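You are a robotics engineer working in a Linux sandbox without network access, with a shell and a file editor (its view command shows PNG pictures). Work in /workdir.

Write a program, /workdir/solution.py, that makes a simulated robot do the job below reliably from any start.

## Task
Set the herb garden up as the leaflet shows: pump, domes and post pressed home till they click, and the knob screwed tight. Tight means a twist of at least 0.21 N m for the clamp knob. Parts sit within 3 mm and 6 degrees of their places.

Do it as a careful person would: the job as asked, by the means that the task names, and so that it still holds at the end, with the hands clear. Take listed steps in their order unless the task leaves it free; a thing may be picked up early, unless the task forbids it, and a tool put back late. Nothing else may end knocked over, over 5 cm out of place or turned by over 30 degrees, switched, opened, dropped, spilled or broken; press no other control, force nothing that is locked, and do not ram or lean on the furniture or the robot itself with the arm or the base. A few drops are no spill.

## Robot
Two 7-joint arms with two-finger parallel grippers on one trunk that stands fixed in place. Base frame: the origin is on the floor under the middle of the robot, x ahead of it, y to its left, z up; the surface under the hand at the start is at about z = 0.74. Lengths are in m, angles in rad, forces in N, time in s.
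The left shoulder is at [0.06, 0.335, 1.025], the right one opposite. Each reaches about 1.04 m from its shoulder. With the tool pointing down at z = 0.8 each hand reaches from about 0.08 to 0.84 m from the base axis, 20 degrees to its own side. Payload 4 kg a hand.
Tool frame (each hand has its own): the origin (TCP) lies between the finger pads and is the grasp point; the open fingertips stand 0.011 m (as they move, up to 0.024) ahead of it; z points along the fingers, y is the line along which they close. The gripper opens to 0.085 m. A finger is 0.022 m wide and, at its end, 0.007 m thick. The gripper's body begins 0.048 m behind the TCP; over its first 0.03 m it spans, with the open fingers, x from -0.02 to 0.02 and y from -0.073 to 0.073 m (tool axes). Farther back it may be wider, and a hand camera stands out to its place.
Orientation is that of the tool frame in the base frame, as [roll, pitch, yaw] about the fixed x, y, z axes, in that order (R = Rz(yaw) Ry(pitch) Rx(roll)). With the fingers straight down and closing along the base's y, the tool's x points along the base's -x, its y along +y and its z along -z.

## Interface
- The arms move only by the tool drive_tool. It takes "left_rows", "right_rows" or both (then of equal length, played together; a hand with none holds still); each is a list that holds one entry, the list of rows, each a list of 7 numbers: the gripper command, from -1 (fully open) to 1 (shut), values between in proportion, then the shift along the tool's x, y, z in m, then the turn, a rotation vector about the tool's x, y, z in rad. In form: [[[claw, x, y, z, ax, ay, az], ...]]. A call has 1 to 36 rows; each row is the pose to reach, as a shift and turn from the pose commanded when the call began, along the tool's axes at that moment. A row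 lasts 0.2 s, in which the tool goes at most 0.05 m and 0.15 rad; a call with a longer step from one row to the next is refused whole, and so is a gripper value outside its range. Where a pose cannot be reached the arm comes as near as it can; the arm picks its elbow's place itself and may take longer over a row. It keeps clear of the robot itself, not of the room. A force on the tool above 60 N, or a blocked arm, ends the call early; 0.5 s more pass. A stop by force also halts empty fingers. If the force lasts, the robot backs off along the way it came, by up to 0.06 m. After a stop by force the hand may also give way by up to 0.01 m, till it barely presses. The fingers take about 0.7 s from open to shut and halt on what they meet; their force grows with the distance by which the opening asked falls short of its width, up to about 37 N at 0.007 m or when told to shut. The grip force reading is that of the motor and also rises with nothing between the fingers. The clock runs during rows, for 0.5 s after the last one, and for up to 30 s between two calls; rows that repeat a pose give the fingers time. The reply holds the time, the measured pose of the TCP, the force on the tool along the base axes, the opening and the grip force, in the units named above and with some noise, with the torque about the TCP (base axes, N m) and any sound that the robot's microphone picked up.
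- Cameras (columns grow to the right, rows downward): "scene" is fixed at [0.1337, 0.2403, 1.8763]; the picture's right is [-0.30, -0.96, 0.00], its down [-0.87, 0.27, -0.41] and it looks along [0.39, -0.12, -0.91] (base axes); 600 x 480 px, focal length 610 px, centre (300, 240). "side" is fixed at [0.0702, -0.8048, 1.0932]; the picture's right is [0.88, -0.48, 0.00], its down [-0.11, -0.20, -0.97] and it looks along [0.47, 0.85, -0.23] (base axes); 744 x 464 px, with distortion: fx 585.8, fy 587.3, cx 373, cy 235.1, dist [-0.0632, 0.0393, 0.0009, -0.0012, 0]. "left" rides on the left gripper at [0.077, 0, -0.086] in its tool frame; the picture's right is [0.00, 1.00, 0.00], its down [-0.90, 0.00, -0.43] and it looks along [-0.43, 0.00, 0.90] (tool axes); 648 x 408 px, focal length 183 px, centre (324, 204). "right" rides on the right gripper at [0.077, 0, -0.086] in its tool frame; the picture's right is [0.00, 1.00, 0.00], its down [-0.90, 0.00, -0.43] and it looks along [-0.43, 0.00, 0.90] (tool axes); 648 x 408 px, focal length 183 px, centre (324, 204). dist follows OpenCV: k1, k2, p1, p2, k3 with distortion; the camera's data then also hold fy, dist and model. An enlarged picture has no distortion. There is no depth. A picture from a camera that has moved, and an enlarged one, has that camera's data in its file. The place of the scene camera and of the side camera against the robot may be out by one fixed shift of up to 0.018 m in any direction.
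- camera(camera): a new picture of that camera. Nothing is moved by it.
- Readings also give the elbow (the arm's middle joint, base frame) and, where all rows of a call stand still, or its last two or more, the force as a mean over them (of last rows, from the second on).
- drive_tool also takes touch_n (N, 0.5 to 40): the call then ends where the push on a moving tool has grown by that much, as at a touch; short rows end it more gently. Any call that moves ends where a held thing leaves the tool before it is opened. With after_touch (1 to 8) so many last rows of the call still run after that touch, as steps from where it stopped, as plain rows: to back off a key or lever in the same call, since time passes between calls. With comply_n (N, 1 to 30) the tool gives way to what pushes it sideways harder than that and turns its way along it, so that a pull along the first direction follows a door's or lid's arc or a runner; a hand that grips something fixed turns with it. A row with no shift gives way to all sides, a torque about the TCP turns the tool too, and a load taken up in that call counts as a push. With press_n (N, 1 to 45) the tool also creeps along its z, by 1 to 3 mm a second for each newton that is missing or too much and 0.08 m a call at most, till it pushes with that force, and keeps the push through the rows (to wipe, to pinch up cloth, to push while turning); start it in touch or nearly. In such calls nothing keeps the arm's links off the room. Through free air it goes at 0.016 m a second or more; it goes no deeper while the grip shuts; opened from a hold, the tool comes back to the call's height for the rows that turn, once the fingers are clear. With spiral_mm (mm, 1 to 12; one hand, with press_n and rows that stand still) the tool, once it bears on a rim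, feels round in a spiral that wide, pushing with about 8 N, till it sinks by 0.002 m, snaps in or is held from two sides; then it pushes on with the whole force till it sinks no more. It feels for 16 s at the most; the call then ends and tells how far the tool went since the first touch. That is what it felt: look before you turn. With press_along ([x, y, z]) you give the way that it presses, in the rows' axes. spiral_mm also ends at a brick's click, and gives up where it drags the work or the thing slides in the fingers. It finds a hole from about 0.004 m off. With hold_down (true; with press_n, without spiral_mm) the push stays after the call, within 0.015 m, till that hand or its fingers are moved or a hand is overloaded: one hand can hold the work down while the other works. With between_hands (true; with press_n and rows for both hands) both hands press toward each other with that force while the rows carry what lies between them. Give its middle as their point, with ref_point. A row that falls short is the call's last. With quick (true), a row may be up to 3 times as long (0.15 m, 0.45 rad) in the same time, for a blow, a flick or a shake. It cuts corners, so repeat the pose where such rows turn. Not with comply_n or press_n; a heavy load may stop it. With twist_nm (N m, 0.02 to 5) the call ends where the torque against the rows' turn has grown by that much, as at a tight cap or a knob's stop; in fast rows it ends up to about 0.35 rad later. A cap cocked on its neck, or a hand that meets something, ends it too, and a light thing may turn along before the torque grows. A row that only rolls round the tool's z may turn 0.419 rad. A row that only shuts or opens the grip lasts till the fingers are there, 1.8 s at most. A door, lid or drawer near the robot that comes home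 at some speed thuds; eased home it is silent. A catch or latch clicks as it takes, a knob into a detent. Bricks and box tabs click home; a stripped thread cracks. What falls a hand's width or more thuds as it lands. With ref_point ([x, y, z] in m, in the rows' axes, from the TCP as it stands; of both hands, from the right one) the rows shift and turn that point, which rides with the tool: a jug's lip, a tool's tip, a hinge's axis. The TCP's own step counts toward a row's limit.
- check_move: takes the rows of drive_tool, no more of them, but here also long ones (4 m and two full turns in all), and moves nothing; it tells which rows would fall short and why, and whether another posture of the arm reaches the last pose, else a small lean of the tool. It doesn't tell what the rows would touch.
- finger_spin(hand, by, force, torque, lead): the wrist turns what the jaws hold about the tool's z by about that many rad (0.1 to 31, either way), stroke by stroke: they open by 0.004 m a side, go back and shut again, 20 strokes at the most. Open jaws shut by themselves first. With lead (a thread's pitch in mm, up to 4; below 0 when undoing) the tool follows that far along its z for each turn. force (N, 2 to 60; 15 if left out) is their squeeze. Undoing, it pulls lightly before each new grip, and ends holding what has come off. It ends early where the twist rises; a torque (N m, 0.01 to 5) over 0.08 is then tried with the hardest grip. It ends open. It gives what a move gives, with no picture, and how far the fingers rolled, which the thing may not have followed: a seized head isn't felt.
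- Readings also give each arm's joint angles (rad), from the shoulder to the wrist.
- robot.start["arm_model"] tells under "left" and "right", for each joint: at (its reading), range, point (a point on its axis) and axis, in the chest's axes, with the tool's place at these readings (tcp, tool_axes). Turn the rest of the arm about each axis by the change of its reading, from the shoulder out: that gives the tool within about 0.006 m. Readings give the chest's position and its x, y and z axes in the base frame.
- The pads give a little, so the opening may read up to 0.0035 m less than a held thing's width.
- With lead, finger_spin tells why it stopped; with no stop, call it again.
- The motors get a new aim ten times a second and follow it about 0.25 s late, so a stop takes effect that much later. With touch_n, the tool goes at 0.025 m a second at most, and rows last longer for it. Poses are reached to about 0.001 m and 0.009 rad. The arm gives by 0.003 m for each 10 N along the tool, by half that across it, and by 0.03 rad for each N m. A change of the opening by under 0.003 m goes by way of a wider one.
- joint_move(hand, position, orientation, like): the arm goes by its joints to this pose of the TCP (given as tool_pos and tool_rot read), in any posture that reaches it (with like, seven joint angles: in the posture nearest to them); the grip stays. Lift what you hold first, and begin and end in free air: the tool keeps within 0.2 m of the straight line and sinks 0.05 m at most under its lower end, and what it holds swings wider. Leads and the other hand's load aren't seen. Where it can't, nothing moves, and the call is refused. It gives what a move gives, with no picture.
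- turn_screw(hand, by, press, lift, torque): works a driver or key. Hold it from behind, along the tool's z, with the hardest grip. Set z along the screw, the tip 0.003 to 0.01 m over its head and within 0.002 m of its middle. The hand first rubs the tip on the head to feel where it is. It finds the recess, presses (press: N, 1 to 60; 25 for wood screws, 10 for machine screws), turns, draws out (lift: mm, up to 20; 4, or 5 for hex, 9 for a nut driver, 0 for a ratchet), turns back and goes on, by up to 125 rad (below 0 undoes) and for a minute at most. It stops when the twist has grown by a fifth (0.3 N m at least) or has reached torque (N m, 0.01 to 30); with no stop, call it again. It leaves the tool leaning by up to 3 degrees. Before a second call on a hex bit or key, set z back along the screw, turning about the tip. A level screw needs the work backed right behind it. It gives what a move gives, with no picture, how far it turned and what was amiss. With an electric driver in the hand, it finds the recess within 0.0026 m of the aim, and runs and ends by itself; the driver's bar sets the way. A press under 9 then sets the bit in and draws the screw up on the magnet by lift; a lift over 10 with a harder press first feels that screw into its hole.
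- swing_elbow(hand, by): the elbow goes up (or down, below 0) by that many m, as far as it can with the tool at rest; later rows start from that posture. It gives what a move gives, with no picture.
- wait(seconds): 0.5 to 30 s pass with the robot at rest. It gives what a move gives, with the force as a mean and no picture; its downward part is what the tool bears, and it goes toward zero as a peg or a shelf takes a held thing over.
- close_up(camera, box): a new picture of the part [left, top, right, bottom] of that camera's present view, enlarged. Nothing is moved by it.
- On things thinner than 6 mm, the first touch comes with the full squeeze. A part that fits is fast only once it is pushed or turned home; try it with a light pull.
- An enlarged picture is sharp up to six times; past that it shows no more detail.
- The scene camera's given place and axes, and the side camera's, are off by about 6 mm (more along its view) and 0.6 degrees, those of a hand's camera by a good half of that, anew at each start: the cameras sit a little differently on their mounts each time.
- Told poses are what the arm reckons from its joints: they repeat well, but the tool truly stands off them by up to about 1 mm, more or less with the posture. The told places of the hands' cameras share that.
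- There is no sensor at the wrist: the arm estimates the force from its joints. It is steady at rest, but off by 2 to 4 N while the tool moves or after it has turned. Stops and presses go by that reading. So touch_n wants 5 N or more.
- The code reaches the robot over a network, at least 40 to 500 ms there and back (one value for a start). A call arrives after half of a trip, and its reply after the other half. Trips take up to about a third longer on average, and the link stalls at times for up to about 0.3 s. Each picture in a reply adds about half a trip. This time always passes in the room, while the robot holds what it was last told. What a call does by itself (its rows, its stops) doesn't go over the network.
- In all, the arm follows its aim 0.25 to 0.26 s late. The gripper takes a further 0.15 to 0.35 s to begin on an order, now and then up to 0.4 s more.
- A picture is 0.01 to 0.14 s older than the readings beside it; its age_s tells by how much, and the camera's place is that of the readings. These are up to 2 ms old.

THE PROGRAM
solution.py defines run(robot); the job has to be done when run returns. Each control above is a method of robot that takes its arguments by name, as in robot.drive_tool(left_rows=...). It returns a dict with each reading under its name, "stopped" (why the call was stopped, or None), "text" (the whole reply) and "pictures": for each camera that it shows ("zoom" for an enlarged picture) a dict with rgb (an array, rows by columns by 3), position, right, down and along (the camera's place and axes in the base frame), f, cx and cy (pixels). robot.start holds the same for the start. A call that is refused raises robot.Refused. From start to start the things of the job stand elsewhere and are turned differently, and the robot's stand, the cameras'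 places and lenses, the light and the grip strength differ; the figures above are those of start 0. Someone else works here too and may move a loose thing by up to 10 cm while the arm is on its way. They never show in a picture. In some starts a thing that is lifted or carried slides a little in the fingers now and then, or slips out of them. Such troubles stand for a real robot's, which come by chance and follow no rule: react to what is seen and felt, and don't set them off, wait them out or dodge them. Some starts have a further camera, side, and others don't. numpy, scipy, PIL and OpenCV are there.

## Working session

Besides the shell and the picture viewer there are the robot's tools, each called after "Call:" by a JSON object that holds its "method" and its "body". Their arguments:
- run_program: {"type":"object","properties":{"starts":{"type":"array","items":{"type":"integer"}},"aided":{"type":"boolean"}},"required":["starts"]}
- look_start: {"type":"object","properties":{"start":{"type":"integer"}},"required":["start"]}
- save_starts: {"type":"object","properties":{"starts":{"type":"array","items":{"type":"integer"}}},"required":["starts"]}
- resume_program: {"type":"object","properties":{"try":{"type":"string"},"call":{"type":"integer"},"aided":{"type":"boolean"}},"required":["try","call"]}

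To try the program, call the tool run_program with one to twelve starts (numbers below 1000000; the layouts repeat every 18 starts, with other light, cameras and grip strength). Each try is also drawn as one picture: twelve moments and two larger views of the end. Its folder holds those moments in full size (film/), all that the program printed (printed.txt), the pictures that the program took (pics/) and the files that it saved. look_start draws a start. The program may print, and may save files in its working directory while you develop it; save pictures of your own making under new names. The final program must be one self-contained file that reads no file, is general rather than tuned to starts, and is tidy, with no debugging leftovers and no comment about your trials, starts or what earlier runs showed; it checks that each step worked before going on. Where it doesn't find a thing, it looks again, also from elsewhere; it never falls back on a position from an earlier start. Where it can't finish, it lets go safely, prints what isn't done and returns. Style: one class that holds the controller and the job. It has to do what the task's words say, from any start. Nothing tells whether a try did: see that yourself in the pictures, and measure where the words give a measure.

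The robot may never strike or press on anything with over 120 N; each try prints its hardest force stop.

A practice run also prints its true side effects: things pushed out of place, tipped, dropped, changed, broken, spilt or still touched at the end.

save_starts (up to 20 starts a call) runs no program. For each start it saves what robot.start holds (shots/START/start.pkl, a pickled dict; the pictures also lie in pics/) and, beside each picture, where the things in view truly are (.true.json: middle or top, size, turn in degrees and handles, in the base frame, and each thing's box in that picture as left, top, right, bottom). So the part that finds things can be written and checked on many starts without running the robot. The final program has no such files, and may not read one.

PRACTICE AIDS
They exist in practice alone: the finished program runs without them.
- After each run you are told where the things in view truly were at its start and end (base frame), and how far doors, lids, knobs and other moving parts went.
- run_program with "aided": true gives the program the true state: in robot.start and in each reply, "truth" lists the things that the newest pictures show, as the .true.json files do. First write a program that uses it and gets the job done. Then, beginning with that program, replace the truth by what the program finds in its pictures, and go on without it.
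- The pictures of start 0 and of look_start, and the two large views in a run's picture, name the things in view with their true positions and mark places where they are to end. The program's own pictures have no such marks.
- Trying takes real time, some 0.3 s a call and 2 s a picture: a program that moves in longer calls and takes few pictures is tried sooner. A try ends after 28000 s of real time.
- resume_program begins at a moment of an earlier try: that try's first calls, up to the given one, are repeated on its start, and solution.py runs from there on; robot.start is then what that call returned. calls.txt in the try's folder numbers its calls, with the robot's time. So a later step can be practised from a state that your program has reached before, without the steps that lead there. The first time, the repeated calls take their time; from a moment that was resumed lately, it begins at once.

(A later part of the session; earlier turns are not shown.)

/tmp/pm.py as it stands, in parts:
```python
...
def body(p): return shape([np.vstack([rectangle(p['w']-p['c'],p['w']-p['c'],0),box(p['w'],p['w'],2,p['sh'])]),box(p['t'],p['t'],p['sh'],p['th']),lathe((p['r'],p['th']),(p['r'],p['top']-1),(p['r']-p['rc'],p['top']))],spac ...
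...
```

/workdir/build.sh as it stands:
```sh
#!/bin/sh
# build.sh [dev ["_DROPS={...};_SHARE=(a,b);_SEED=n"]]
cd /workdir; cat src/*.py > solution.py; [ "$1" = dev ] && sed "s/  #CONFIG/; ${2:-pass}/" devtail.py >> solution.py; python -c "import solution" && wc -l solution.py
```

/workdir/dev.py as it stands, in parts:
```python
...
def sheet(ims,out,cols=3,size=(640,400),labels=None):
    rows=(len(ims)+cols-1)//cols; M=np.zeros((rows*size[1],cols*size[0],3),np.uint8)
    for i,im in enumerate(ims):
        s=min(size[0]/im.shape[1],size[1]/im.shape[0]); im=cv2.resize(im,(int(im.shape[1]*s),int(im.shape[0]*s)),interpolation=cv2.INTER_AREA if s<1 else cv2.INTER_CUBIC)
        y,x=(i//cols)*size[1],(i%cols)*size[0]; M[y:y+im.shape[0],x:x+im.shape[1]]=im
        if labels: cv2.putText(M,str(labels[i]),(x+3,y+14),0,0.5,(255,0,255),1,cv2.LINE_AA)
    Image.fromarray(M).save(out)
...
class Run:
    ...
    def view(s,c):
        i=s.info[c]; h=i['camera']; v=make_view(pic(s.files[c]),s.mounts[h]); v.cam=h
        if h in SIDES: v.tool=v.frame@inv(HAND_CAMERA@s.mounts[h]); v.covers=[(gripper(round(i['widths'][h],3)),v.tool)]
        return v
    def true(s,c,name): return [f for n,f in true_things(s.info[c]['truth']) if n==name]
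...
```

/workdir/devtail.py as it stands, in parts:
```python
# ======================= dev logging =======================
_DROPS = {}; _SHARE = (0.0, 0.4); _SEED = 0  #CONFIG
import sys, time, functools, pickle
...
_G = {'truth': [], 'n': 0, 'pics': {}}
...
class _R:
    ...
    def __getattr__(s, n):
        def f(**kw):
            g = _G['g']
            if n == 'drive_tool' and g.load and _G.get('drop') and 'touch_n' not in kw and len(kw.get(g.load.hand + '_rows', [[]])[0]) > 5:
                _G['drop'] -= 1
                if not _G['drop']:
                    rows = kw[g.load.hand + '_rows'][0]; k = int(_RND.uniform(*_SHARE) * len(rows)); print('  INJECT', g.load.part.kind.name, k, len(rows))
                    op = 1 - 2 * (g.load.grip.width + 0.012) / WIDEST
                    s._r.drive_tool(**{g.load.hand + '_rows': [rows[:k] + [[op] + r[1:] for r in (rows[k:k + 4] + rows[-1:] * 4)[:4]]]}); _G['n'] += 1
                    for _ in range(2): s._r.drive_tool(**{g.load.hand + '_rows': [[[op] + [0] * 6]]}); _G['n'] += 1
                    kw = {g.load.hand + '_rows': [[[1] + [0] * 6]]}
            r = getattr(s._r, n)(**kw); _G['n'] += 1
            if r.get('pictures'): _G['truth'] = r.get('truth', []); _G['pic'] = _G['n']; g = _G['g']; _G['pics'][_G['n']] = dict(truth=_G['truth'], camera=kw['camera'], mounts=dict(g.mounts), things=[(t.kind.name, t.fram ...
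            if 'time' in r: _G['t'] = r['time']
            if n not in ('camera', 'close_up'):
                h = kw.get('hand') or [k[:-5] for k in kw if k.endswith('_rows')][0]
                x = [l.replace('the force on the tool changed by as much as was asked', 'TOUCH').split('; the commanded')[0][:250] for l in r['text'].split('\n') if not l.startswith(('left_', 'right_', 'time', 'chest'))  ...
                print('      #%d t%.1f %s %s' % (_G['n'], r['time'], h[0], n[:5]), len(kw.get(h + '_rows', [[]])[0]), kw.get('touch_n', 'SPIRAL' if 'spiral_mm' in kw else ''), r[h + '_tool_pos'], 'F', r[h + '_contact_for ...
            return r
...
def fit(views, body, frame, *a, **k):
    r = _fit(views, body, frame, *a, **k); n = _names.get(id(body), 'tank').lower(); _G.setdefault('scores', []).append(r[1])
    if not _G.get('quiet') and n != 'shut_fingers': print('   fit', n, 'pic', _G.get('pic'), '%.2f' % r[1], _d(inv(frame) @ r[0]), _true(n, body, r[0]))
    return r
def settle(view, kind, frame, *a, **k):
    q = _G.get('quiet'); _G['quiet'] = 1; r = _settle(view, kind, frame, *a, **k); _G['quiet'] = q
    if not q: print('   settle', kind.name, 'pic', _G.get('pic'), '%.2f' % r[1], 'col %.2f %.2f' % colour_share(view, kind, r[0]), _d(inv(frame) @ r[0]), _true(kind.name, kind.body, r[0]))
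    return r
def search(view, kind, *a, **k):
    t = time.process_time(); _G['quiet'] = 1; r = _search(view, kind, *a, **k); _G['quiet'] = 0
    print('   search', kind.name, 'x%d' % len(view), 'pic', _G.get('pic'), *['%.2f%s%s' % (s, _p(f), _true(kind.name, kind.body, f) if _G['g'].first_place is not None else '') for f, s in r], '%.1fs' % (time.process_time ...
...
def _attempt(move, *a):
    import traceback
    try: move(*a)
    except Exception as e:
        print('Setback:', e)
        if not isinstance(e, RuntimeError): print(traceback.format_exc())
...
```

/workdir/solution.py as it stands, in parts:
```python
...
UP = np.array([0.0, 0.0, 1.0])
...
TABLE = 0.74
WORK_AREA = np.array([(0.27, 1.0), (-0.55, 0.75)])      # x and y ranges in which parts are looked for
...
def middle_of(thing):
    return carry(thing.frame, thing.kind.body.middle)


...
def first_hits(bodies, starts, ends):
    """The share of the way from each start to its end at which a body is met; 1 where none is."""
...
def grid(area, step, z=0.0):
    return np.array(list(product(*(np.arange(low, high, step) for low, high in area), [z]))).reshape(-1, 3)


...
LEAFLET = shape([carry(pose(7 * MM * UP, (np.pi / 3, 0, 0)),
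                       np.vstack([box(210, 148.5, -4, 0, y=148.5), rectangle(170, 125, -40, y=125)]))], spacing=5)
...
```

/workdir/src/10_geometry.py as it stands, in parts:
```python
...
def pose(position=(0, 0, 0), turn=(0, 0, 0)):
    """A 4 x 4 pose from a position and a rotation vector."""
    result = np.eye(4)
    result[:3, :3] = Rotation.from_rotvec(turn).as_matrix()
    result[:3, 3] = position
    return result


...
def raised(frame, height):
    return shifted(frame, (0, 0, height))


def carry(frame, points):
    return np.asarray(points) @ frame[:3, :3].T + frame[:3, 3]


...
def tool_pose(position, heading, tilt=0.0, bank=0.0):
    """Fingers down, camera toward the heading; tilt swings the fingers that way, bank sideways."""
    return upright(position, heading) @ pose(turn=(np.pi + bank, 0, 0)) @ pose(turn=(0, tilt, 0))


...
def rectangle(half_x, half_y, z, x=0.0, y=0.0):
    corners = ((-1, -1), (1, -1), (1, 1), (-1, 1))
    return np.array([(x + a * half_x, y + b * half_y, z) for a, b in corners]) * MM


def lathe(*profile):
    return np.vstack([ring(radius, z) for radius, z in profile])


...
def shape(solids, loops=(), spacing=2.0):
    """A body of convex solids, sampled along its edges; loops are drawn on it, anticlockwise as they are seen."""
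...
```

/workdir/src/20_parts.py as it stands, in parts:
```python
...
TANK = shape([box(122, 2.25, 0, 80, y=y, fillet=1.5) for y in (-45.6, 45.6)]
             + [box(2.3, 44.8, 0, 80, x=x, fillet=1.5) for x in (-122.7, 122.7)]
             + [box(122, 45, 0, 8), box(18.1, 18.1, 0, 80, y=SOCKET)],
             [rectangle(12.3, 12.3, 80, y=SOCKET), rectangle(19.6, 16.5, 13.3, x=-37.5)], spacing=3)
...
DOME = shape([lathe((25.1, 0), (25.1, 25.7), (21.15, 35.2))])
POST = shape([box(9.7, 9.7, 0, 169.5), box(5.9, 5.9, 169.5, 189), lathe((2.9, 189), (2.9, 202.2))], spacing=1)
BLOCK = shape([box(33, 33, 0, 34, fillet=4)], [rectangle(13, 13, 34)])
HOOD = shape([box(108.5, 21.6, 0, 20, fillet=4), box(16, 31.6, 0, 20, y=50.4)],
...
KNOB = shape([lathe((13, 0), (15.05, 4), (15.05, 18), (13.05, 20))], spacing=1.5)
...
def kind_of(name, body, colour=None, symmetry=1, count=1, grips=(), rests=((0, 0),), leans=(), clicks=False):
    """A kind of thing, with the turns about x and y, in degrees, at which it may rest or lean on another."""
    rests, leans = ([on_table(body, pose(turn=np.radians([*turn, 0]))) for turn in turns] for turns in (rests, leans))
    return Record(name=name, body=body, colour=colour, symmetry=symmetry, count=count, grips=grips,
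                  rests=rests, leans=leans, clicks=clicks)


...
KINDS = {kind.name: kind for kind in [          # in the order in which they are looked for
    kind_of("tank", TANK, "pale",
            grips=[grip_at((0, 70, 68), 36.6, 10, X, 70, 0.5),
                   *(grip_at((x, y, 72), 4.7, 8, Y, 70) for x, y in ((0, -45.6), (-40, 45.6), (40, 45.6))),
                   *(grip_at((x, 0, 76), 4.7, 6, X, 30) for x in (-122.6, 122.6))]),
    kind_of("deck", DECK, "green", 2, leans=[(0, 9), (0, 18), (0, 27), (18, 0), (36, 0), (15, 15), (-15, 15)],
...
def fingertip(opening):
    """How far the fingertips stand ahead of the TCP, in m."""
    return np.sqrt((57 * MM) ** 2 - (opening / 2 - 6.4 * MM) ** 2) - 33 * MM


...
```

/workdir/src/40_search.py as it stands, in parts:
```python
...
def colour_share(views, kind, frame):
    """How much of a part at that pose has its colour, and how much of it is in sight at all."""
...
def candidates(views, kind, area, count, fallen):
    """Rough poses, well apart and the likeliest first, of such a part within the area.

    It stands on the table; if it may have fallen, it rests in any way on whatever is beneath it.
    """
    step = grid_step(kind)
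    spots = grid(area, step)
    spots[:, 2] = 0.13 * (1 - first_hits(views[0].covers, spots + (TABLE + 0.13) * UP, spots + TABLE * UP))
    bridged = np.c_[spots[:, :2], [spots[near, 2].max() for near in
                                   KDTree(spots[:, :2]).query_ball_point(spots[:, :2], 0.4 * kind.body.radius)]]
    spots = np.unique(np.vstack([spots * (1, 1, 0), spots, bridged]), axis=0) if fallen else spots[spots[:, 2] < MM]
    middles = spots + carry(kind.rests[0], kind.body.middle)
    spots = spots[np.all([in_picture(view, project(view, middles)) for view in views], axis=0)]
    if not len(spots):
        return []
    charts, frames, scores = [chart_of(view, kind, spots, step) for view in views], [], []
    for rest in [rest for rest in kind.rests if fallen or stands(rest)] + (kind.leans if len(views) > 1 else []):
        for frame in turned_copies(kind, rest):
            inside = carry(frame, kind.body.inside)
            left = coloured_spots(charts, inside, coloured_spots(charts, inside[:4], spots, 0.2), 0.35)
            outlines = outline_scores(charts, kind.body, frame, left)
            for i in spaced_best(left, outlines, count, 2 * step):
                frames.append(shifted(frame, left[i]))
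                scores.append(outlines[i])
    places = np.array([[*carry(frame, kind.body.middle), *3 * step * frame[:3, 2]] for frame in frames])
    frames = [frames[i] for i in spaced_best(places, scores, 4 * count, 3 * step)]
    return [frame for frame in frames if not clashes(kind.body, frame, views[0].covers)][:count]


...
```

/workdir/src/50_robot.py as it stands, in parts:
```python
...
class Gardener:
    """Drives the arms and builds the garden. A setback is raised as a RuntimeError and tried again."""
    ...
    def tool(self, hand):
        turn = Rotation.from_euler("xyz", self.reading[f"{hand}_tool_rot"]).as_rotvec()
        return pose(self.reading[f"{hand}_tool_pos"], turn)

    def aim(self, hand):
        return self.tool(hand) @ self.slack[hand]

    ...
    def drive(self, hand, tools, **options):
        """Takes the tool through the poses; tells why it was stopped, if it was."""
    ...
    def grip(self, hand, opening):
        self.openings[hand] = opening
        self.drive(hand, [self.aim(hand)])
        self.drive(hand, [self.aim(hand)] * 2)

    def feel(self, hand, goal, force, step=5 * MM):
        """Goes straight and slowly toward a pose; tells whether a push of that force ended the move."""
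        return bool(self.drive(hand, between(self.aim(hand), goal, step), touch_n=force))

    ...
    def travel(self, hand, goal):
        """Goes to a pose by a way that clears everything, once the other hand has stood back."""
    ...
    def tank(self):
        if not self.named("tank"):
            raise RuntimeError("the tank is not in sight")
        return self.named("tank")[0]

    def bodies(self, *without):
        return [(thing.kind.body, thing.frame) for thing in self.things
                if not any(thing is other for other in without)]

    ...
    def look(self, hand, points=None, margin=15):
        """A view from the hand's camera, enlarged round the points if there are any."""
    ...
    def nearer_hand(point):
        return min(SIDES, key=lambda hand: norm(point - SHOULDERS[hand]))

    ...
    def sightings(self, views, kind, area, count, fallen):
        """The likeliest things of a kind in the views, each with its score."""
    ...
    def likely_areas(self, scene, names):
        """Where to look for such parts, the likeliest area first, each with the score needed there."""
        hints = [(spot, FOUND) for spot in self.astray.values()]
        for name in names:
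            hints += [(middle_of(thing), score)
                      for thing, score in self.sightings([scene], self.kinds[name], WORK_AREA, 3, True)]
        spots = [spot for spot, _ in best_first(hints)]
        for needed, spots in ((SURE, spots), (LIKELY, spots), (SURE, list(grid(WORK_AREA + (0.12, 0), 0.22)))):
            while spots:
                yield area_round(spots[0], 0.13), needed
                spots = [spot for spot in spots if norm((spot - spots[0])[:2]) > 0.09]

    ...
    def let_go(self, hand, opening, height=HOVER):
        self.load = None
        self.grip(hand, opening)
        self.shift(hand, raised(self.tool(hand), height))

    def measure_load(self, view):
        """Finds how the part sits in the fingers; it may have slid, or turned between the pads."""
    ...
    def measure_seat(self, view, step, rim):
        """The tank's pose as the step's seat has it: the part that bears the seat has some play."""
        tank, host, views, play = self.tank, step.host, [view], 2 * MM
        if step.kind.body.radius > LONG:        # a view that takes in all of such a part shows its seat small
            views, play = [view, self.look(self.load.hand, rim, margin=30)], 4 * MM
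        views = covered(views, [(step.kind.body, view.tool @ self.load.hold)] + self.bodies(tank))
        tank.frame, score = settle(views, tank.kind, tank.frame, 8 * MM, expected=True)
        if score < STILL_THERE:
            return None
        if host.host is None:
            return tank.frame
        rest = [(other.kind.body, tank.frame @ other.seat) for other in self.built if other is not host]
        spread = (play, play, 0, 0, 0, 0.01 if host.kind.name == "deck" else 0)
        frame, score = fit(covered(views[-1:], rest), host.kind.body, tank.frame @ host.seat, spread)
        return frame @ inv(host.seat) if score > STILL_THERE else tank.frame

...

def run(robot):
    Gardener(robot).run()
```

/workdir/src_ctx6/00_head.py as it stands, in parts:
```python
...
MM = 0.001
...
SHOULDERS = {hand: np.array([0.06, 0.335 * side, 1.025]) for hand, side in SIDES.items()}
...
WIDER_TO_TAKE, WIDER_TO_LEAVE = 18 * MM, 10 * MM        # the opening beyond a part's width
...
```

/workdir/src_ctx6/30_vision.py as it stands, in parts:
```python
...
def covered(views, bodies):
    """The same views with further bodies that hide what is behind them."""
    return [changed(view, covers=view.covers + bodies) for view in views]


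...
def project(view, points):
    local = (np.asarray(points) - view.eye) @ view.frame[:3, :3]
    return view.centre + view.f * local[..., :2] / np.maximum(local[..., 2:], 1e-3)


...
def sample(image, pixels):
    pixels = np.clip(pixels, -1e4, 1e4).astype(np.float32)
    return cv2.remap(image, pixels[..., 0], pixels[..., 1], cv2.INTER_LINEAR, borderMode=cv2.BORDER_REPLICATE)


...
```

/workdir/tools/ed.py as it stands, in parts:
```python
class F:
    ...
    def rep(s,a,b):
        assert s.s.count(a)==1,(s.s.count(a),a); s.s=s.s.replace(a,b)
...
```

View /workdir/v/s.png

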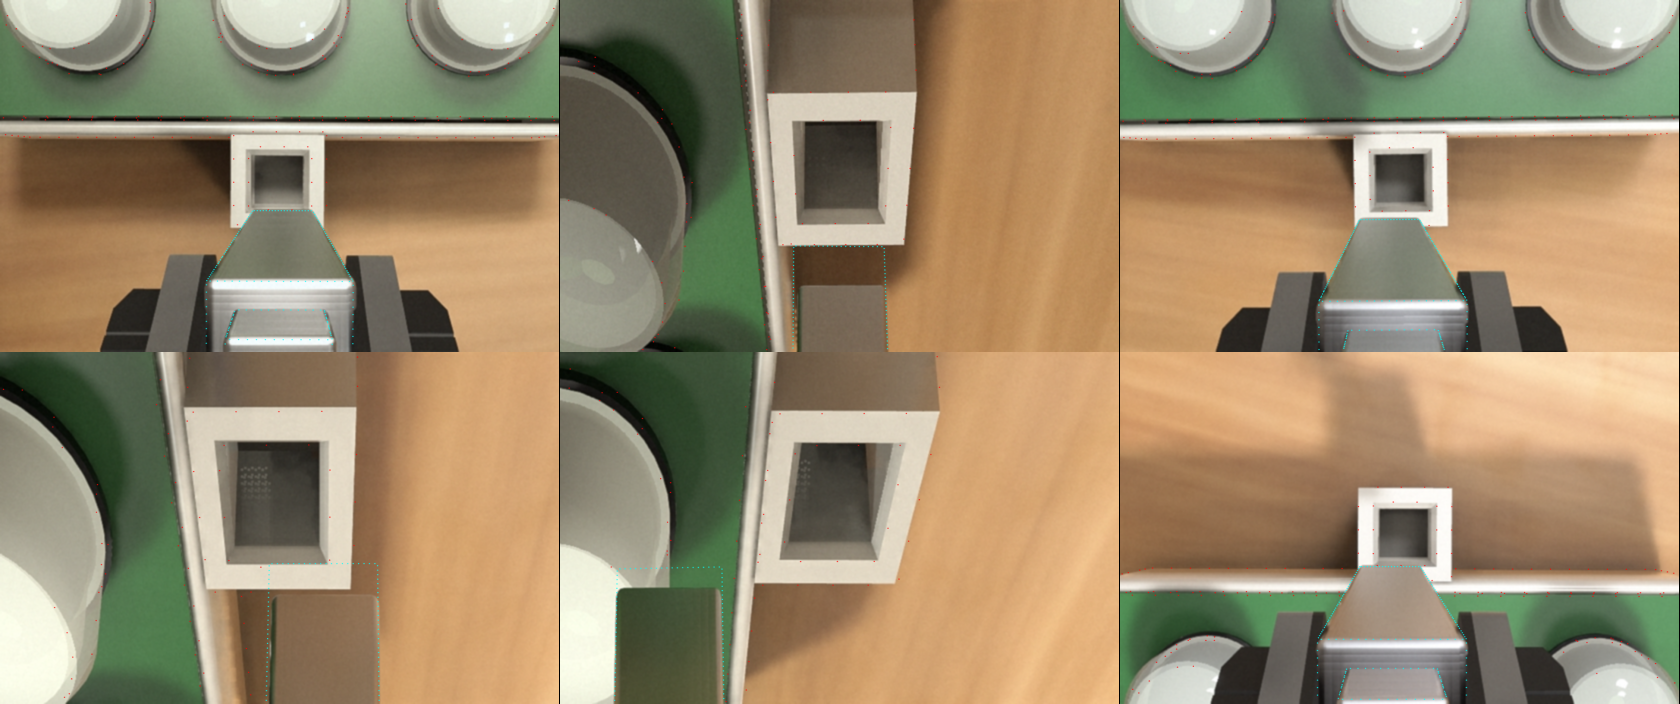

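```bash
cd /workdir; cat > /tmp/a.py <<'E'
exec(open('/workdir/dev.py').read())
import re,time
A=[]; ims=[]
P={k:shape(POST.solids,[rectangle(9.7,9.7,0)]*k,spacing=1) for k in (0,4,8)}
for d in sorted(glob.glob('runs/02[5-8]_*'))[int(sys.argv[1])::2]:
  R=Run(d[5:]); out=[]; tilt=''
  for l in open(d+'/log.txt'):
    if 'PLAN post' in l and 'tilt' in l: tilt=l.split('tilt ')[1].split()[0]; gz=float(re.search(r'grip \[ *0\. +0\. +(\d+)',l)[1])
    a=re.match(r'\s*load (post) pic (\d+)',l)
    if not a: continue
    c=int(a[2]); I=R.info[c]; v=R.view(c); T=[t for t in I['truth'] if 'post' in t['name']][0]; out=[]; E=[]
    for k,b in P.items():
        g=Gardener.__new__(Gardener); g.load=Record(hold=I['hold'],grip=Record(point=np.array([0,0,gz*MM])),part=Record(kind=Record(body=b)))
        g.measure_load(v); f=v.tool@g.load.hold; e=(carry(f,b.middle)-T['centre'])/MM; E.append(e)
        out.append('%s l%.1f'%(e.round(1),np.degrees(np.arccos(f[2,2]))))
    print(d[5:],c,tilt,'true',T['tilt'],*out); A.append(E)
print(np.sqrt(np.mean(np.square(A)[...,:2],axis=(0,2))))
E
(python /tmp/a.py 0 > /tmp/s0.txt 2>&1 & python /tmp/a.py 1 > /tmp/s1.txt 2>&1; wait); cat /tmp/s0.txt /tmp/s1.txt | sed 's/  */ /g'
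```

```text
025_start14 263 -50>-50 true 0 [-0.9 2.3 0.3] l0.3 [-0.8 3.6 -1.2] l0.8 [-1. 1.2 1.8] l0.5
025_start19 281 25>25 true 0 [-0.6 -0.2 -0.8] l0.1 [-0.5 -0.2 -0.8] l0.2 [-0.9 -0.2 -1.4] l0.5
025_start21 264 25>25 true 0 [-0.2 -0.5 -1. ] l0.3 [-0.1 -0.5 -1. ] l0.3 [-0.1 -0.5 -1. ] l0.3
026_start19 279 25>25 true 0 [-0.4 -0. -0.7] l0.4 [-0.2 -0.1 -0.7] l0.4 [-0.7 -0. 0. ] l0.5
026_start25 249 25>25 true 0 [-0.4 -0.6 -0.7] l0.6 [-0.3 -0.6 -0.7] l0.6 [-0.3 -0.6 -0.8] l0.6
026_start27 294 25>25 true 1 [-0.7 0.1 -0.8] l0.6 [-0.5 0.2 -0.8] l0.7 [-0.5 0.2 -0.8] l0.7
026_start29 279 25>25 true 0 [ 2. 0.3 -0.7] l0.7 [ 2.1 0.4 -0.7] l0.6 [ 2.9 0.6 -1.1] l0.4
027_start23 279 25>25 true 1 [ 0.2 0. -1. ] l0.7 [ 0.2 0. -1. ] l0.6 [ 0.2 0. -1. ] l0.6
027_start28 250 -50>-50 true 0 [-0.1 1.1 -0.7] l0.7 [-0.1 1.2 0.4] l0.2 [-0.1 1.2 0.4] l0.3
027_start32 284 25>-65 true 0 [-0. 0.6 -0.4] l0.6 [-0. 0.6 -0.4] l0.6 [-0. 0.6 -0.4] l0.6
027_start34 238 12>12 true 0 [ 0. -0.5 -1.4] l0.4 [ 0.1 -0.5 -1.3] l0.4 [ 0.2 -0.5 -1.1] l0.4
028_start36 243 12>12 true 0 [ 0.2 -1.4 -0.5] l0.1 [ 0.2 -1.4 -0.5] l0.1 [ 0.3 -1.5 -0.2] l0.1
028_start38 269 -50>-50 true 3 [-0.5 3.3 -0.7] l0.4 [-0.5 3.3 -0.7] l0.4 [-0.5 3.3 -0.7] l0.4
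028_start38 300 -50>-50 true 3 [-0.6 1.6 -0.2] l4.2 [-0.7 1.7 -0.2] l4.3 [-0.6 1.7 -0.2] l4.3
028_start40 250 25>25 true 0 [ 0.1 0. -0.2] l0.1 [ 0.1 0. -0.2] l0.1 [ 0.1 0. -0.2] l0.1
028_start42 247 12>12 true 0 [ 0.1 0.3 -0.5] l0.1 [ 0.1 0.3 -0.4] l0.1 [ 0.2 0.3 -0.3] l0.2
028_start44 271 12>12 true 0 [-0.7 -0.1 -0.8] l0.2 [-0.8 -0.1 -0.8] l0.2 [-0.8 -0.1 -0.8] l0.2
028_start46 251 -50>-50 true 0 [-0.6 0.5 -0.4] l2.2 [-0.5 0.3 -0.1] l0.2 [-0.4 0.3 -0.1] l0.2
028_start46 282 -50>-50 true 2 [-0.3 -0.3 0. ] l0.6 [-0.4 -0.5 0.3] l2.4 [-0.4 -0.5 0.3] l2.4
[0.9159 1.0278 0.9422]
025_start18 286 12>12 true 0 [0.1 1. 0. ] l0.7 [0.1 0.9 0.1] l0.7 [0.2 0.9 0.2] l0.8
025_start20 355 -50>-50 true 0 [-0.7 0.2 0.5] l1.1 [-0.6 0.3 0.5] l1.1 [-0.6 0.3 0.6] l1.1
025_start22 248 25>25 true 0 [-0.9 0. 0.4] l0.7 [-0.8 0.1 0.3] l0.6 [-0.8 0. 0.3] l0.6
025_start5 254 25>25 true 0 [-0. -0.2 -0.4] l0.4 [ 0. -0.2 -0.4] l0.3 [ 0. -0.2 -0.4] l0.3
026_start24 280 12>12 true 1 [ 0.9 1.6 -0.1] l0.6 [ 0.9 1.6 -0.1] l0.6 [1. 1.6 0. ] l0.6
026_start26 288 12>12 true 1 [-0.6 -0.1 -0.9] l0.7 [-0.7 -0. -0.8] l0.7 [-0.7 -0. -0.8] l0.7
026_start28 308 -50>-50 true 0 [ 0.4 0.4 -0.9] l0.6 [ 0.4 2. -0.6] l0.4 [ 0.4 0.4 -0.9] l0.5
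026_start30 304 25>25 true 0 [ 0.1 0.5 -0.8] l0.5 [ 0.1 0.5 -0.9] l0.5 [ 0.2 0.5 -0.9] l0.5
027_start27 272 25>25 true 0 [-0.7 0.9 -0.3] l0.4 [-0.6 1. -0.4] l0.3 [-0.6 1. -0.5] l0.2
027_start31 259 12>12 true 0 [0.1 0.8 0.3] l0.3 [0.1 0.8 0.3] l0.3 [0.1 0.8 0.4] l0.3
027_start33 411 25>25 true 0 [ 0.4 0.8 -0.7] l0.2 [ 0.5 0.7 -0.7] l0.2 [ 0.5 0.7 -0.7] l0.3
027_start35 241 12>12 true 0 [ 0.2 0.3 -0.2] l0.1 [ 0.2 0.4 -0.2] l0.1 [ 0.2 0.4 -0.5] l0.1
028_start37 386 25>25 true 1 [-0.4 -0.1 -0.1] l0.5 [-0.4 -0.1 -0.2] l0.5 [-0.3 -0.1 -0. ] l0.5
028_start39 293 25>25 true 0 [-0.1 -0.1 -0.2] l0.1 [-0.1 -0.1 -0.2] l0.1 [-0.1 -0.1 -0.3] l0.1
028_start41 254 25>25 true 0 [ 0.1 0.2 -0.6] l0.6 [ 0.2 0.2 -0.7] l0.5 [ 0.2 0.2 -0.9] l0.5
028_start43 318 25>25 true 0 [ 0.5 0.2 -0.9] l0.2 [ 0.5 0.2 -0.9] l0.3 [ 0.5 0.2 -0.9] l0.3
028_start45 251 25>25 true 1 [-0.6 -0.3 -0.4] l0.6 [-0.5 -0.3 -0.4] l0.6 [-0.4 -0.2 -0.3] l0.6
028_start47 276 25>25 true 0 [-0.9 0.2 0.2] l0.1 [-0.8 0.3 0.1] l0.1 [-0.8 0.3 -0. ] l0.1
[0.5584 0.6371 0.5488]
```

```bash
cd /workdir; cat > /tmp/b.py <<'E'
exec(open('/workdir/dev.py').read())
import re,time
name=sys.argv[1]; A=[]
for d in sorted(glob.glob('runs/02[5-8]_*')):
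  R=Run(d[5:]); L=open(d+'/log.txt').read().split('\n')
  for i,l in enumerate(L):
    a=re.match(r'\s*load (%s) pic (\d+).*ERR\((\S+) (\S+)'%name,l)
    if not a or 'settle tank' not in L[i+1]: continue
    c=int(a[2]); I=R.info[c]; v=R.view(c); B=R.bodies(c); k=[n for n,_ in I['things']].index('tank'); body,f0=B.pop(k); Kd=KINDS[name]
    g=Gardener.__new__(Gardener); g.load=Record(hold=I['hold'],grip=Kd.grips[0],part=Record(kind=Kd)); 
    V=covered([v],[(Kd.body,v.tool@I['hold'])]+B); K=kind_of('tank',body); T=R.true(c,'tank')[0]
    S=pose((-.0375,0,.01)) if name=='pump' else np.eye(4); e=lambda f:((f@S-T@S)[:2,3]/MM)-[float(a[3]),float(a[4])]
    f1,s1=settle(V,K,f0,.008,True)
    if s1<.4: continue
    rest=[(KINDS[n].body,f1@s) for n,s in I['built'][1:]]
    f3,s3=fit(covered(V,rest),TANK,f1,(.002,.002,0,0,0,0))
    push=[x for x in L[i:] if 'PUSH' in x][0]; n=sum('SPIRAL' in x for x in L[i:L.index(push)])
    if name=='pump' and n: print(d[5:],c,*[e(f).round(1) for f in (f0,f1,f3)],'%.2f %.2f'%(s1,s3),'@'*n,push.split('off')[1])
    A.append([e(f) for f in (f0,f1,f3)])
print(name,np.sqrt(np.mean(np.square(A),axis=(0,2))))
E
(python /tmp/b.py pump > /tmp/s0.txt 2>&1 & python /tmp/b.py deck > /tmp/s1.txt 2>&1; wait); cat /tmp/s0.txt /tmp/s1.txt | sed 's/  */ /g'; grep -n -B22 "PUSH pump" runs/028_start37/log.txt | sed 's/ q \[[^]]*\]//; s/  */ /g' | cut -c1-220
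```

```text
025_start5 41 [0.5 0.2] [-0.1 0.1] [-0.1 0.1] 0.81 0.81 @ (-0.3 2.3 0.4|-1.2 0.2 0.3) #46 t140
026_start19 54 [ 0.8 -0.3] [ 0.9 -0.5] [ 0.9 -0.5] 0.70 0.70 @ (0.0 0.3 0.3|-0.2 0.0 0.0) #58 t148
026_start24 42 [ 0.4 -0.2] [-0.9 0.3] [-0.9 0.3] 0.72 0.71 @ (-0.1 0.4 0.9|-0.0 0.2 0.0) #46 t132
026_start25 42 [-2.9 -2.9] [ 0.1 -0.9] [ 0.1 -0.9] 0.78 0.75 @ (0.1 -0.4 -1.1|-0.1 -0.1 -0.0) #46 t130
026_start28 42 [-0.6 -0.5] [-0.1 0. ] [-0.1 0. ] 0.80 0.80 @ (-0.2 0.9 0.6|0.4 0.1 -0.0) #46 t136
026_start29 54 [ 0.5 -1.6] [0.6 0. ] [0.6 0. ] 0.74 0.74 @ (-0.6 2.6 1.3|-0.3 0.3 0.1) #58 t155
027_start28 42 [ 0.1 -0.2] [0.4 0. ] [0.4 0. ] 0.80 0.80 @ (0.1 0.7 0.1|0.0 0.2 -0.1) #46 t144
028_start37 146 [0.9 0.2] [-0. -0.3] [-0. -0.3] 0.68 0.67 @ (-0.1 0.4 4.1|0.1 0.3 -0.1) #160 t475
028_start40 42 [1.5 0.4] [ 1.3 -0.2] [ 1.3 -0.2] 0.77 0.76 @ (-0.4 0.8 0.9|0.3 0.4 -0.3) #46 t166
028_start47 54 [ 1.5 -0.4] [0.2 0.7] [0.2 0.7] 0.80 0.80 @ (0.2 0.7 -0.1|-0.4 0.2 0.1) #58 t190
pump [1.1386 0.4755 0.4685]
deck [0.6449 0.4494 0.4263]
189- #141 t427.8 l drive 3 12 [0.57, 0.0037, 0.773] F [-0.2, -0.9, 0.3] w 0.0502
190- #142 t430.0 l drive 1 [0.57, 0.0036, 0.7734] F [0.0, -0.8, 0.7] w 0.0319
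191- #143 t431.3 l drive 2 [0.57, 0.0036, 0.7734] F [0.0, -0.8, 0.8] w 0.0319
192- TAKE True w 31.9
193- #144 t433.6 l drive 6 [0.5701, 0.0035, 0.848] F [-0.9, 1.0, 0.3] w 0.0319
194- #145 t436.9 l drive 10 [0.6972, 0.0865, 0.8669] F [-0.5, 1.2, -0.9] w 0.0319
195- load pump pic 146 0.86/0.87 (-0.1 0.0 0.3|0.0 0.2 -0.1) ERR(-0.1 -0.2 1.1 y-0.0 tilt0)
196- settle tank pic 146 0.68 col 0.89 0.60 (-0.6 0.8 0.0|0.0 0.0 -0.2) ERR(-0.1 -0.4 -0.0 y-0.3 tilt0)
197- #147 t439.3 l drive 2 [0.706, 0.0684, 0.867] F [-0.7, 1.8, -1.4] w 0.0319
198- #148 t445.4 l drive 26 8 [0.7059, 0.0689, 0.7917] F [-0.9, -1.0, 0.2] w 0.0319
199- #149 t448.2 l drive 12 7 [0.707, 0.0684, 0.7859] F [0.6, 1.0, 0.7] w 0.0319 stopped in row 9 (left hand): TOUCH
200- #150 t455.1 l drive 2 SPIRAL [0.704, 0.0687, 0.7862] F [-1.5, 0.6, 2.3] w 0.0319 the left tool went since the first touch: [-0.0032, 0.0002, 0.0003] stopped in row 2 (left hand): it sank and bears again, or is held 
201- #151 t456.6 l drive 3 [0.7046, 0.0688, 0.7886] F [-3.0, 1.8, -0.7] w 0.0319
202- #152 t459.2 l drive 10 10 [0.7051, 0.0688, 0.786] F [-3.8, -0.4, 1.5] w 0.0319 stopped in row 8 (left hand): TOUCH
203- #153 t460.7 l drive 3 [0.7052, 0.0688, 0.7865] F [-6.1, 0.3, -0.2] w 0.0319
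204- #154 t462.8 l drive 8 10 [0.7052, 0.0691, 0.786] F [-3.4, -0.2, 0.9] w 0.0319 stopped in row 6 (left hand): TOUCH
205- #155 t464.3 l drive 3 [0.7058, 0.0686, 0.787] F [-6.0, 1.9, 0.4] w 0.0319
206- #156 t466.7 l drive 9 10 [0.7065, 0.0679, 0.7859] F [-4.1, 1.4, 1.1] w 0.0319 stopped in row 8 (left hand): TOUCH
207- #157 t468.2 l drive 3 [0.7065, 0.0683, 0.7862] F [-5.0, -0.2, -2.0] w 0.0319
208- #158 t470.4 l drive 8 10 [0.7066, 0.0687, 0.786] F [-0.7, -0.2, 0.3] w 0.0319 stopped in row 7 (left hand): TOUCH
209- #159 t471.9 l drive 3 [0.7055, 0.0682, 0.789] F [1.2, 0.0, -0.6] w 0.0319
210- #160 t474.7 l drive 10 10 [0.7061, 0.0686, 0.7848] F [0.3, -0.4, 0.0] w 0.0319 heard: snap stopped in row 9 (left hand): TOUCH
211: PUSH pump True click True off (-0.1 0.4 4.1|0.1 0.3 -0.1) #160 t475
```

```bash
cd /workdir; cat > /tmp/e.py <<'E'
import sys; sys.path.insert(0,'/workdir/tools')
from ed import F
with F('src/50_robot.py') as f:
    f.rep('''        if host.host is None:
            return tank.frame
''','')
with F('src/20_parts.py') as f:
    f.rep('''lathe((2.9, 189), (2.9, 202.2))], spacing=1)''','''lathe((2.9, 189), (2.9, 202.2))],
             6 * [rectangle(9.7, 9.7, 0)], spacing=1)       # the foot, which has to meet the socket, counts most''')
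E
python /tmp/e.py; sh tools/lg.sh 028_start43 199 226 200 | grep -v "^settle" | cut -c1-210; grep "search dome x1" runs/028_start37/log.txt | head -3 | cut -c1-330; cat > /tmp/a.py <<'E'
exec(open('/workdir/dev.py').read())
ims=[]
R=Run('028_start37'); c=R.scenes()[1]; v=R.scene(c); ims.append(v.rgb.astype(np.uint8))
for f in R.true(c,'dome'):
        u=project(v,f[:3,3]).astype(int); ims.append(v.rgb[max(u[1]-60,0):u[1]+60,max(u[0]-80,0):u[0]+80].astype(np.uint8))
        print(f[:3,3],settle([v],KINDS['dome'],f,0.005)[1], colour_share([v],KINDS['dome'],f))
        u=project(v,carry(f,DOME.inside)); print(sample(v.tones,u[None])[0].mean(0), sample(v.rgb,u[None])[0].mean(0))
sheet(ims,'v/s.png',2,(500,400))
E
python /tmp/a.py
```

```text
#200 t544.3 r 36  [0.7767,-0.122,0.92] F [-0.2,-0.5,-0.8] w 0.0692
#201 t545.7 r 3  [0.7858,-0.1197,0.8499] F [0.5,-0.2,-1.1] w 0.0692
#203 t547.2 r 1  [0.787,-0.1197,0.8418] F [1.5,0.5,0.1] w 0.0692
#204 t550.6 r 13 12 [0.7969,-0.1265,0.781] F [-1.5,-0.4,0.0] w 0.0692
#205 t552.0 r 3 12 [0.7983,-0.1276,0.7768] F [0.2,0.2,-2.5] w 0.0692
#206 t554.2 r 1  [0.798,-0.1274,0.777] F [0.9,-0.3,-2.7] w 0.0504
#207 t555.4 r 2  [0.7981,-0.1274,0.7772] F [0.8,-0.5,-3.1] w 0.0504
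TAKE True w 50.4
#208 t557.4 r 6  [0.7975,-0.1273,0.8527] F [1.6,-1.1,-2.6] w 0.0504
Setback: the right hand did not get through: no free way
Setback: the right hand did not get through: no free way
#209 t571.2 r 15 15 [0.6855,-0.1584,1.1204] F [0.2,-0.5,-0.1] w 0.0504
#210 t579.7 r joint 0  [0.42,-0.3799,1.1404] F [-0.5,1.0,-0.7] w 0.0504
#211 t592.4 r 36  [0.4927,-0.0779,0.8474] F [-1.1,-0.9,-0.3] w 0.0504
#212 t593.6 r 1  [0.4925,-0.0779,0.8491] F [-0.6,-0.7,-0.8] w 0.0504
load dome pic 213 0.68/0.88 (-1.8 -0.2 -7.9|-0.0 -0.4 0.0)  ERR(-1.8 1.0 0.9 tilt90)
#214 t595.6 r 3  [0.5004,-0.0811,0.806] F [-0.9,-1.1,-0.7] w 0.0504
#215 t600.6 r 21 7 [0.5002,-0.0801,0.7727] F [0.0,1.3,1.7] w 0.0504 stop 21: TOUCH
#216 t602.0 r 1  [0.5004,-0.0802,0.7727] F [0.0,1.0,1.4] w 0.0692
#217 t603.2 r 2  [0.5004,-0.0801,0.7727] F [0.0,0.9,1.0] w 0.0692
#218 t605.1 r 6  [0.5001,-0.0809,0.8478] F [-0.1,0.7,-1.3] w 0.0692
#219 t613.1 r 36  [0.2787,-0.583,1.1008] F [1.3,1.1,1.0] w 0.0692
#220 t615.1 r 6  [0.2006,-0.6,1.1] F [0.9,0.9,-0.4] w 0.0692
TRUTH {'dome': 1} ('dome',[0.758,0.2,0.76],0,0.74) ('dome',[0.511,0.112,0.76],0,0.74) ('dome',[0.502,-0.081,0.766],90,0.737)
search dome x1 pic 225 0.73[486.1 -70.5 765.1|y-30.4 l90.0] ERR(-0.7 1.6 -0.9 tilt90) 0.61[809.7 -7.6 836.7|y15.7 l90.0] ERR(68.7 -202.8 76.7 tilt0) 0.53[852.7 -68.9 845.6|y-173.8 l90.0] ERR(77.2 -270
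#226 t626.5 r 19  [0.4504,-0.1901,1.05] F [-0.3,1.5,0.0] w 0.0853
   search dome x1 pic 32 0.75[494.4 -271.4 740.0|y-0.0 l0.0] ERR(1.4 -0.4 -2.4 tilt0) 0.73[782.6 -379.7 740.0|y-0.0 l0.0] ERR(1.6 0.3 -2.4 tilt0) 0.46[580.1 -82.3 740.0|y-0.0 l0.0] ERR(1.1 -0.3 -2.4 tilt0) 1.3s
   search dome x1 pic 37 0.47[580.1 -82.3 740.0|y-0.0 l0.0] ERR(1.1 -0.3 -2.4 tilt0) 0.9s
   search dome x1 pic 37 0.61[892.6 -22.2 836.4|y-175.8 l90.0] ERR(296.1 58.5 76.4 tilt0) 0.56[899.3 -90.0 848.1|y-178.1 l90.0] ERR(302.7 -8.6 88.1 tilt0) 0.50[917.8 -101.3 888.4|y-92.5 l90.0] ERR(136.0 261.2 128.4 tilt0) 2.8s
[ 0.579 -0.082  0.74 ] 0.4559878538432536 (np.float32(0.9977444), 1.0)
[0.2106 0.0366 0.0631] [245.3197 240.803  233.4517]
[ 0.781 -0.38   0.74 ] 0.7528082033495478 (np.float32(0.9943227), 1.0)
[0.1456 0.0536 0.1012] [231.6734 225.4743 214.4475]
[ 0.493 -0.271  0.74 ] 0.7591403326477152 (np.float32(0.99048615), 1.0)
[0.1939 0.0351 0.0676] [241.2187 237.0791 229.5535]
```

View /workdir/v/s.png

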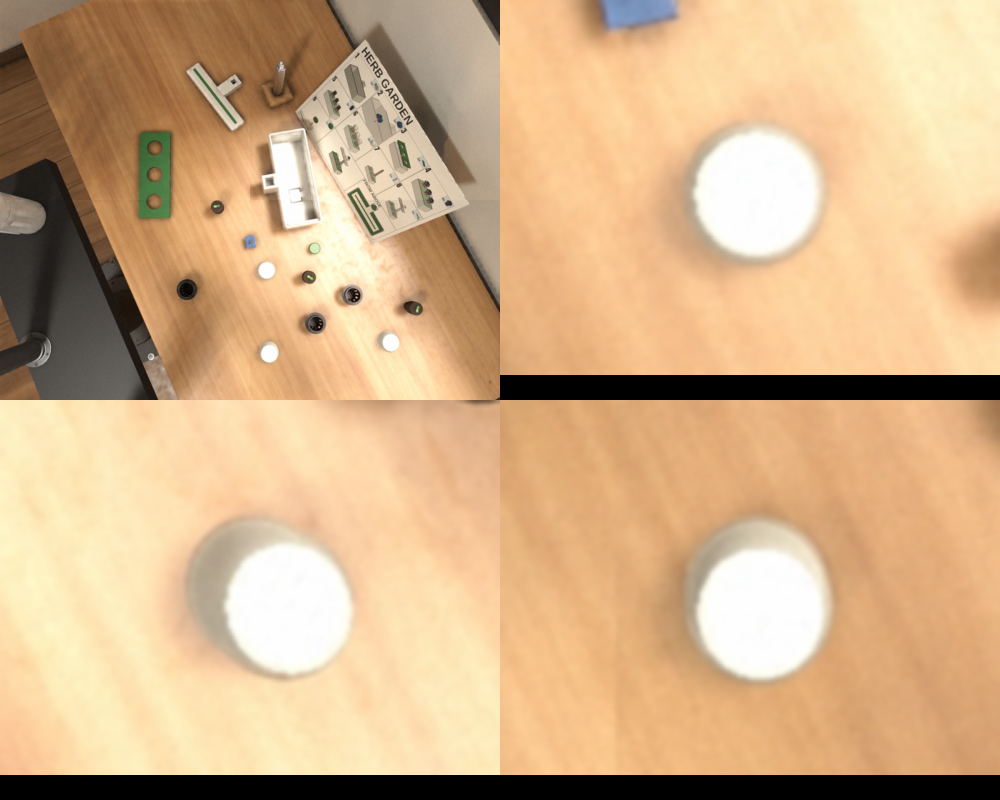

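```bash
cd /workdir; cat > /tmp/e.py <<'E'
import sys; sys.path.insert(0,'/workdir/tools')
from ed import F
with F('src/40_search.py') as f:
    f.rep('''    spots = grid(area, step)
    spots[:, 2] = 0.13 * (1 - first_hits(views[0].covers, spots + (TABLE + 0.13) * UP, spots + TABLE * UP))
''','''    spots, bearers = grid(area, step), [(body, frame) for body, frame in views[0].covers if body is not LEAFLET]
    spots[:, 2] = 0.13 * (1 - first_hits(bearers, spots + (TABLE + 0.13) * UP, spots + TABLE * UP))
''')
with F('src/50_robot.py') as f:
    f.rep('''        for name in names:
            hints += [(middle_of(thing), score)
                      for thing, score in self.sightings([scene], self.kinds[name], WORK_AREA, 3, True)]
''','''        for name, fallen in product(names, (False, True)):
            hints += [(middle_of(thing), score)
                      for thing, score in self.sightings([scene], self.kinds[name], WORK_AREA, 3, fallen)]
''')
E
python /tmp/e.py; ./build.sh; awk 'length>120{print FILENAME": "FNR": "length}' src/*.py; python -m pyflakes solution.py 2>&1 | head; python - <<'E'
import ast,re
s=open('/workdir/solution.py').read(); t=ast.parse(s)
names=[n.name for n in ast.walk(t) if isinstance(n,ast.FunctionDef)]+[x.id for n in t.body if isinstance(n,ast.Assign) for g in n.targets for x in ast.walk(g) if isinstance(x,ast.Name)]
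print([n for n in names if len(re.findall(r'\b'+n+r'\b',s))<2])
attrs=set(re.findall(r'self\.(\w+) =',s)); print([a for a in attrs if len(re.findall(r'self\.'+a+r'\b',s))<3])
E
cat > /tmp/a.py <<'E'
exec(open('/workdir/dev.py').read())
R=Run('028_start37'); c=R.scenes()[2]; v=R.scene(c)
for fallen in (False,True): print([(f[:3,3].round(2),round(s,2)) for f,s in search(covered([v],R.bodies(c)),KINDS['dome'],WORK_AREA,3,fallen)])
E
python /tmp/a.py
```

```text
1710 solution.py
src/50_robot.py: 473: 121
python3.13: No module named pyflakes
['__init__']
['lenses']
[(array([ 0.58, -0.08,  0.74]), 0.45), (array([0.82, 0.07, 0.74]), np.float32(0.3)), (array([ 0.84, -0.11,  0.74]), np.float32(0.26))]
[(array([0.74, 0.01, 0.77]), np.float32(0.5)), (array([ 0.58, -0.09,  0.78]), 0.5), (array([0.79, 0.17, 0.77]), 0.4)]
```

```bash
cd /workdir; for r in 017 018 019 020 021 024 025 026 027 028; do python tools/sum.py $r 60 2>/dev/null | grep -oE '^== \S+|\w+ SLIP[^{]*(\{[^}]*\})?|END left \[[^]]*\]' | tr '\n' ' ' | sed 's/== /\n/g' | grep SLIP | cut -c1-330; done; sed -n 473p src/50_robot.py
```

```text
017_start5 post SLIP dt 1.8 d [0, 0, 76]  END left [post, hood, knob] 
017_start6 plug SLIP dt 4.5 d [118, 89, 127] <plug 351 -256 757 l90> ? ?  END left [plug, plug, plug, dome, dome, dome, post, hood, knob] 
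017_start8 deck SLIP dt 2.4 d [0, 0, 75] DE BA BA BA PL  plug SLIP dt 5.2 d [59, 211, 128] <plug 587 -129 757 l90>  END left [plug, plug, dome, dome, dome, post, hood, knob] 
020_start13 deck SLIP dt 2.3 d [1, -1, 75] {dec@69 0.85 l0 e1} END left [] 
020_start16 plug SLIP dt 1.7 d [0, 0, 75] <plug 634 -344 757 l90> {plu@145 0.89 l90 e1} hood SLIP dt 2.1 d [0, 0, 75] {hoo@324 0.82 l0 e1} END left [] 
025_start5 hood SLIP dt 2.2 d [0, 0, 77] {hoo@281 0.89 l0 e1} END left [] 
025_start18 pump SLIP dt 1.8 d [0, 0, 75] {pum@75 0.86 l0 e1} END left [] 
025_start20 deck SLIP dt 3.6 d [0, 1, 74] {dec@105 0.70 l0 e1} END left [] 
026_start19 hood SLIP dt 2.6 d [1, 0, 75] {hoo@306 0.93 l0 e0} END left [] 
026_start26 plug SLIP dt 1.8 d [0, 0, 75] <plug 561 -25 757 l90> {plu@163 0.89 l90 e1} END left [] 
026_start30 pump SLIP dt 2.0 d [0, -1, 76] {pum@53 0.83 l0 e1} END left [] 
027_start32 post SLIP dt 1.9 d [0, 0, 76] <post 629 62 75 l90> {pos@274 0.77 l89 e2} END left [] 
027_start33 dome SLIP dt 2.1 d [0, 0, 72] {dom@165 0.78 l0 e3} basket SLIP dt 2.0 d [0, 0, 69] {bas@269 0.79 l0 e1} END left [] 
028_start43 dome SLIP dt 5.2 d [-60, 100, 140] <dome 801 -124 765 l119> {dom@199 0.71 l116 e2} END left [] 
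        others = [(thing, carry(thing.frame, thing.kind.body.points[::5])) for thing in self.things if thing is not tank]
```

```bash
cd /workdir; cat > /tmp/e.py <<'E'
import sys; sys.path.insert(0,'/workdir/tools')
from ed import F
with F('src/50_robot.py') as f:
    f.rep('''        others = [(thing, carry(thing.frame, thing.kind.body.points[::5])) for thing in self.things if thing is not tank]
''','''        others = [(thing, carry(thing.frame, thing.kind.body.points[::5]))
                  for thing in self.things if thing is not tank]
''')
with F('devtail.py') as f:
    f.rep("_SEED = 0  #CONFIG","_SEED = 0; _TORQUE = 0  #CONFIG")
    f.rep('''def run(robot):''','''def _torque(g):
    step = g.built[-1]; knob, grip = g.tank.frame @ step.seat, step.kind.grips[0]; hand = g.nearer_hand(knob[:3, 3]); x, y, _ = knob[:3, 3] - SHOULDERS[hand]
    grasp = inv(knob) @ tool_pose(knob[:3, 3] + fingertip(grip.width) * UP, np.arctan2(y, x)); g.openings[hand] = grip.width + WIDER_TO_TAKE
    g.travel(hand, raised(knob @ grasp, 0.035)); knob, _ = settle([g.look(hand, carry(knob, KNOB.corners), margin=30)], step.kind, raised(knob, -6 * MM), 6 * MM)
    g.feel(hand, raised(knob @ grasp, 5 * MM), 12); g.grip(hand, 0); out = []
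    for k in range(16):
        g.look(hand); r = g.robot.wait(seconds=0.6); T = {t['name'].split()[-1]: t['yaw'] for t in _G['truth']}
        out.append('%.2f/%s/%s' % (r[hand + '_wrist_torque'][2], T.get('knob'), T.get('hood')))
        if abs(r[hand + '_wrist_torque'][2]) > 0.5: break
        g.drive(hand, [g.aim(hand) @ pose(turn=(0, 0, 0.012))] * 2)
    print('TORQUE grip', r[hand + '_grip_force'], *out); g.let_go(hand, grip.width + WIDER_TO_TAKE, 0.03)
def run(robot):''')
    f.rep('''        g.run()
''','''        g.run()
        if _TORQUE and g.tight: _attempt(_torque, g)
''')
    f.rep("""'w', r[h + '_grip_width'],""","""'w', r[h + '_grip_width'], *(['T', r[h + '_wrist_torque']] if n == 'finger_spin' else []),""")
E
python /tmp/e.py; ./build.sh dev "_DROPS={'hood':1,'post':1,'deck':1};_SHARE=(0.15,0.55);_SEED=3;_TORQUE=1"
```

```text
1821 solution.py
```

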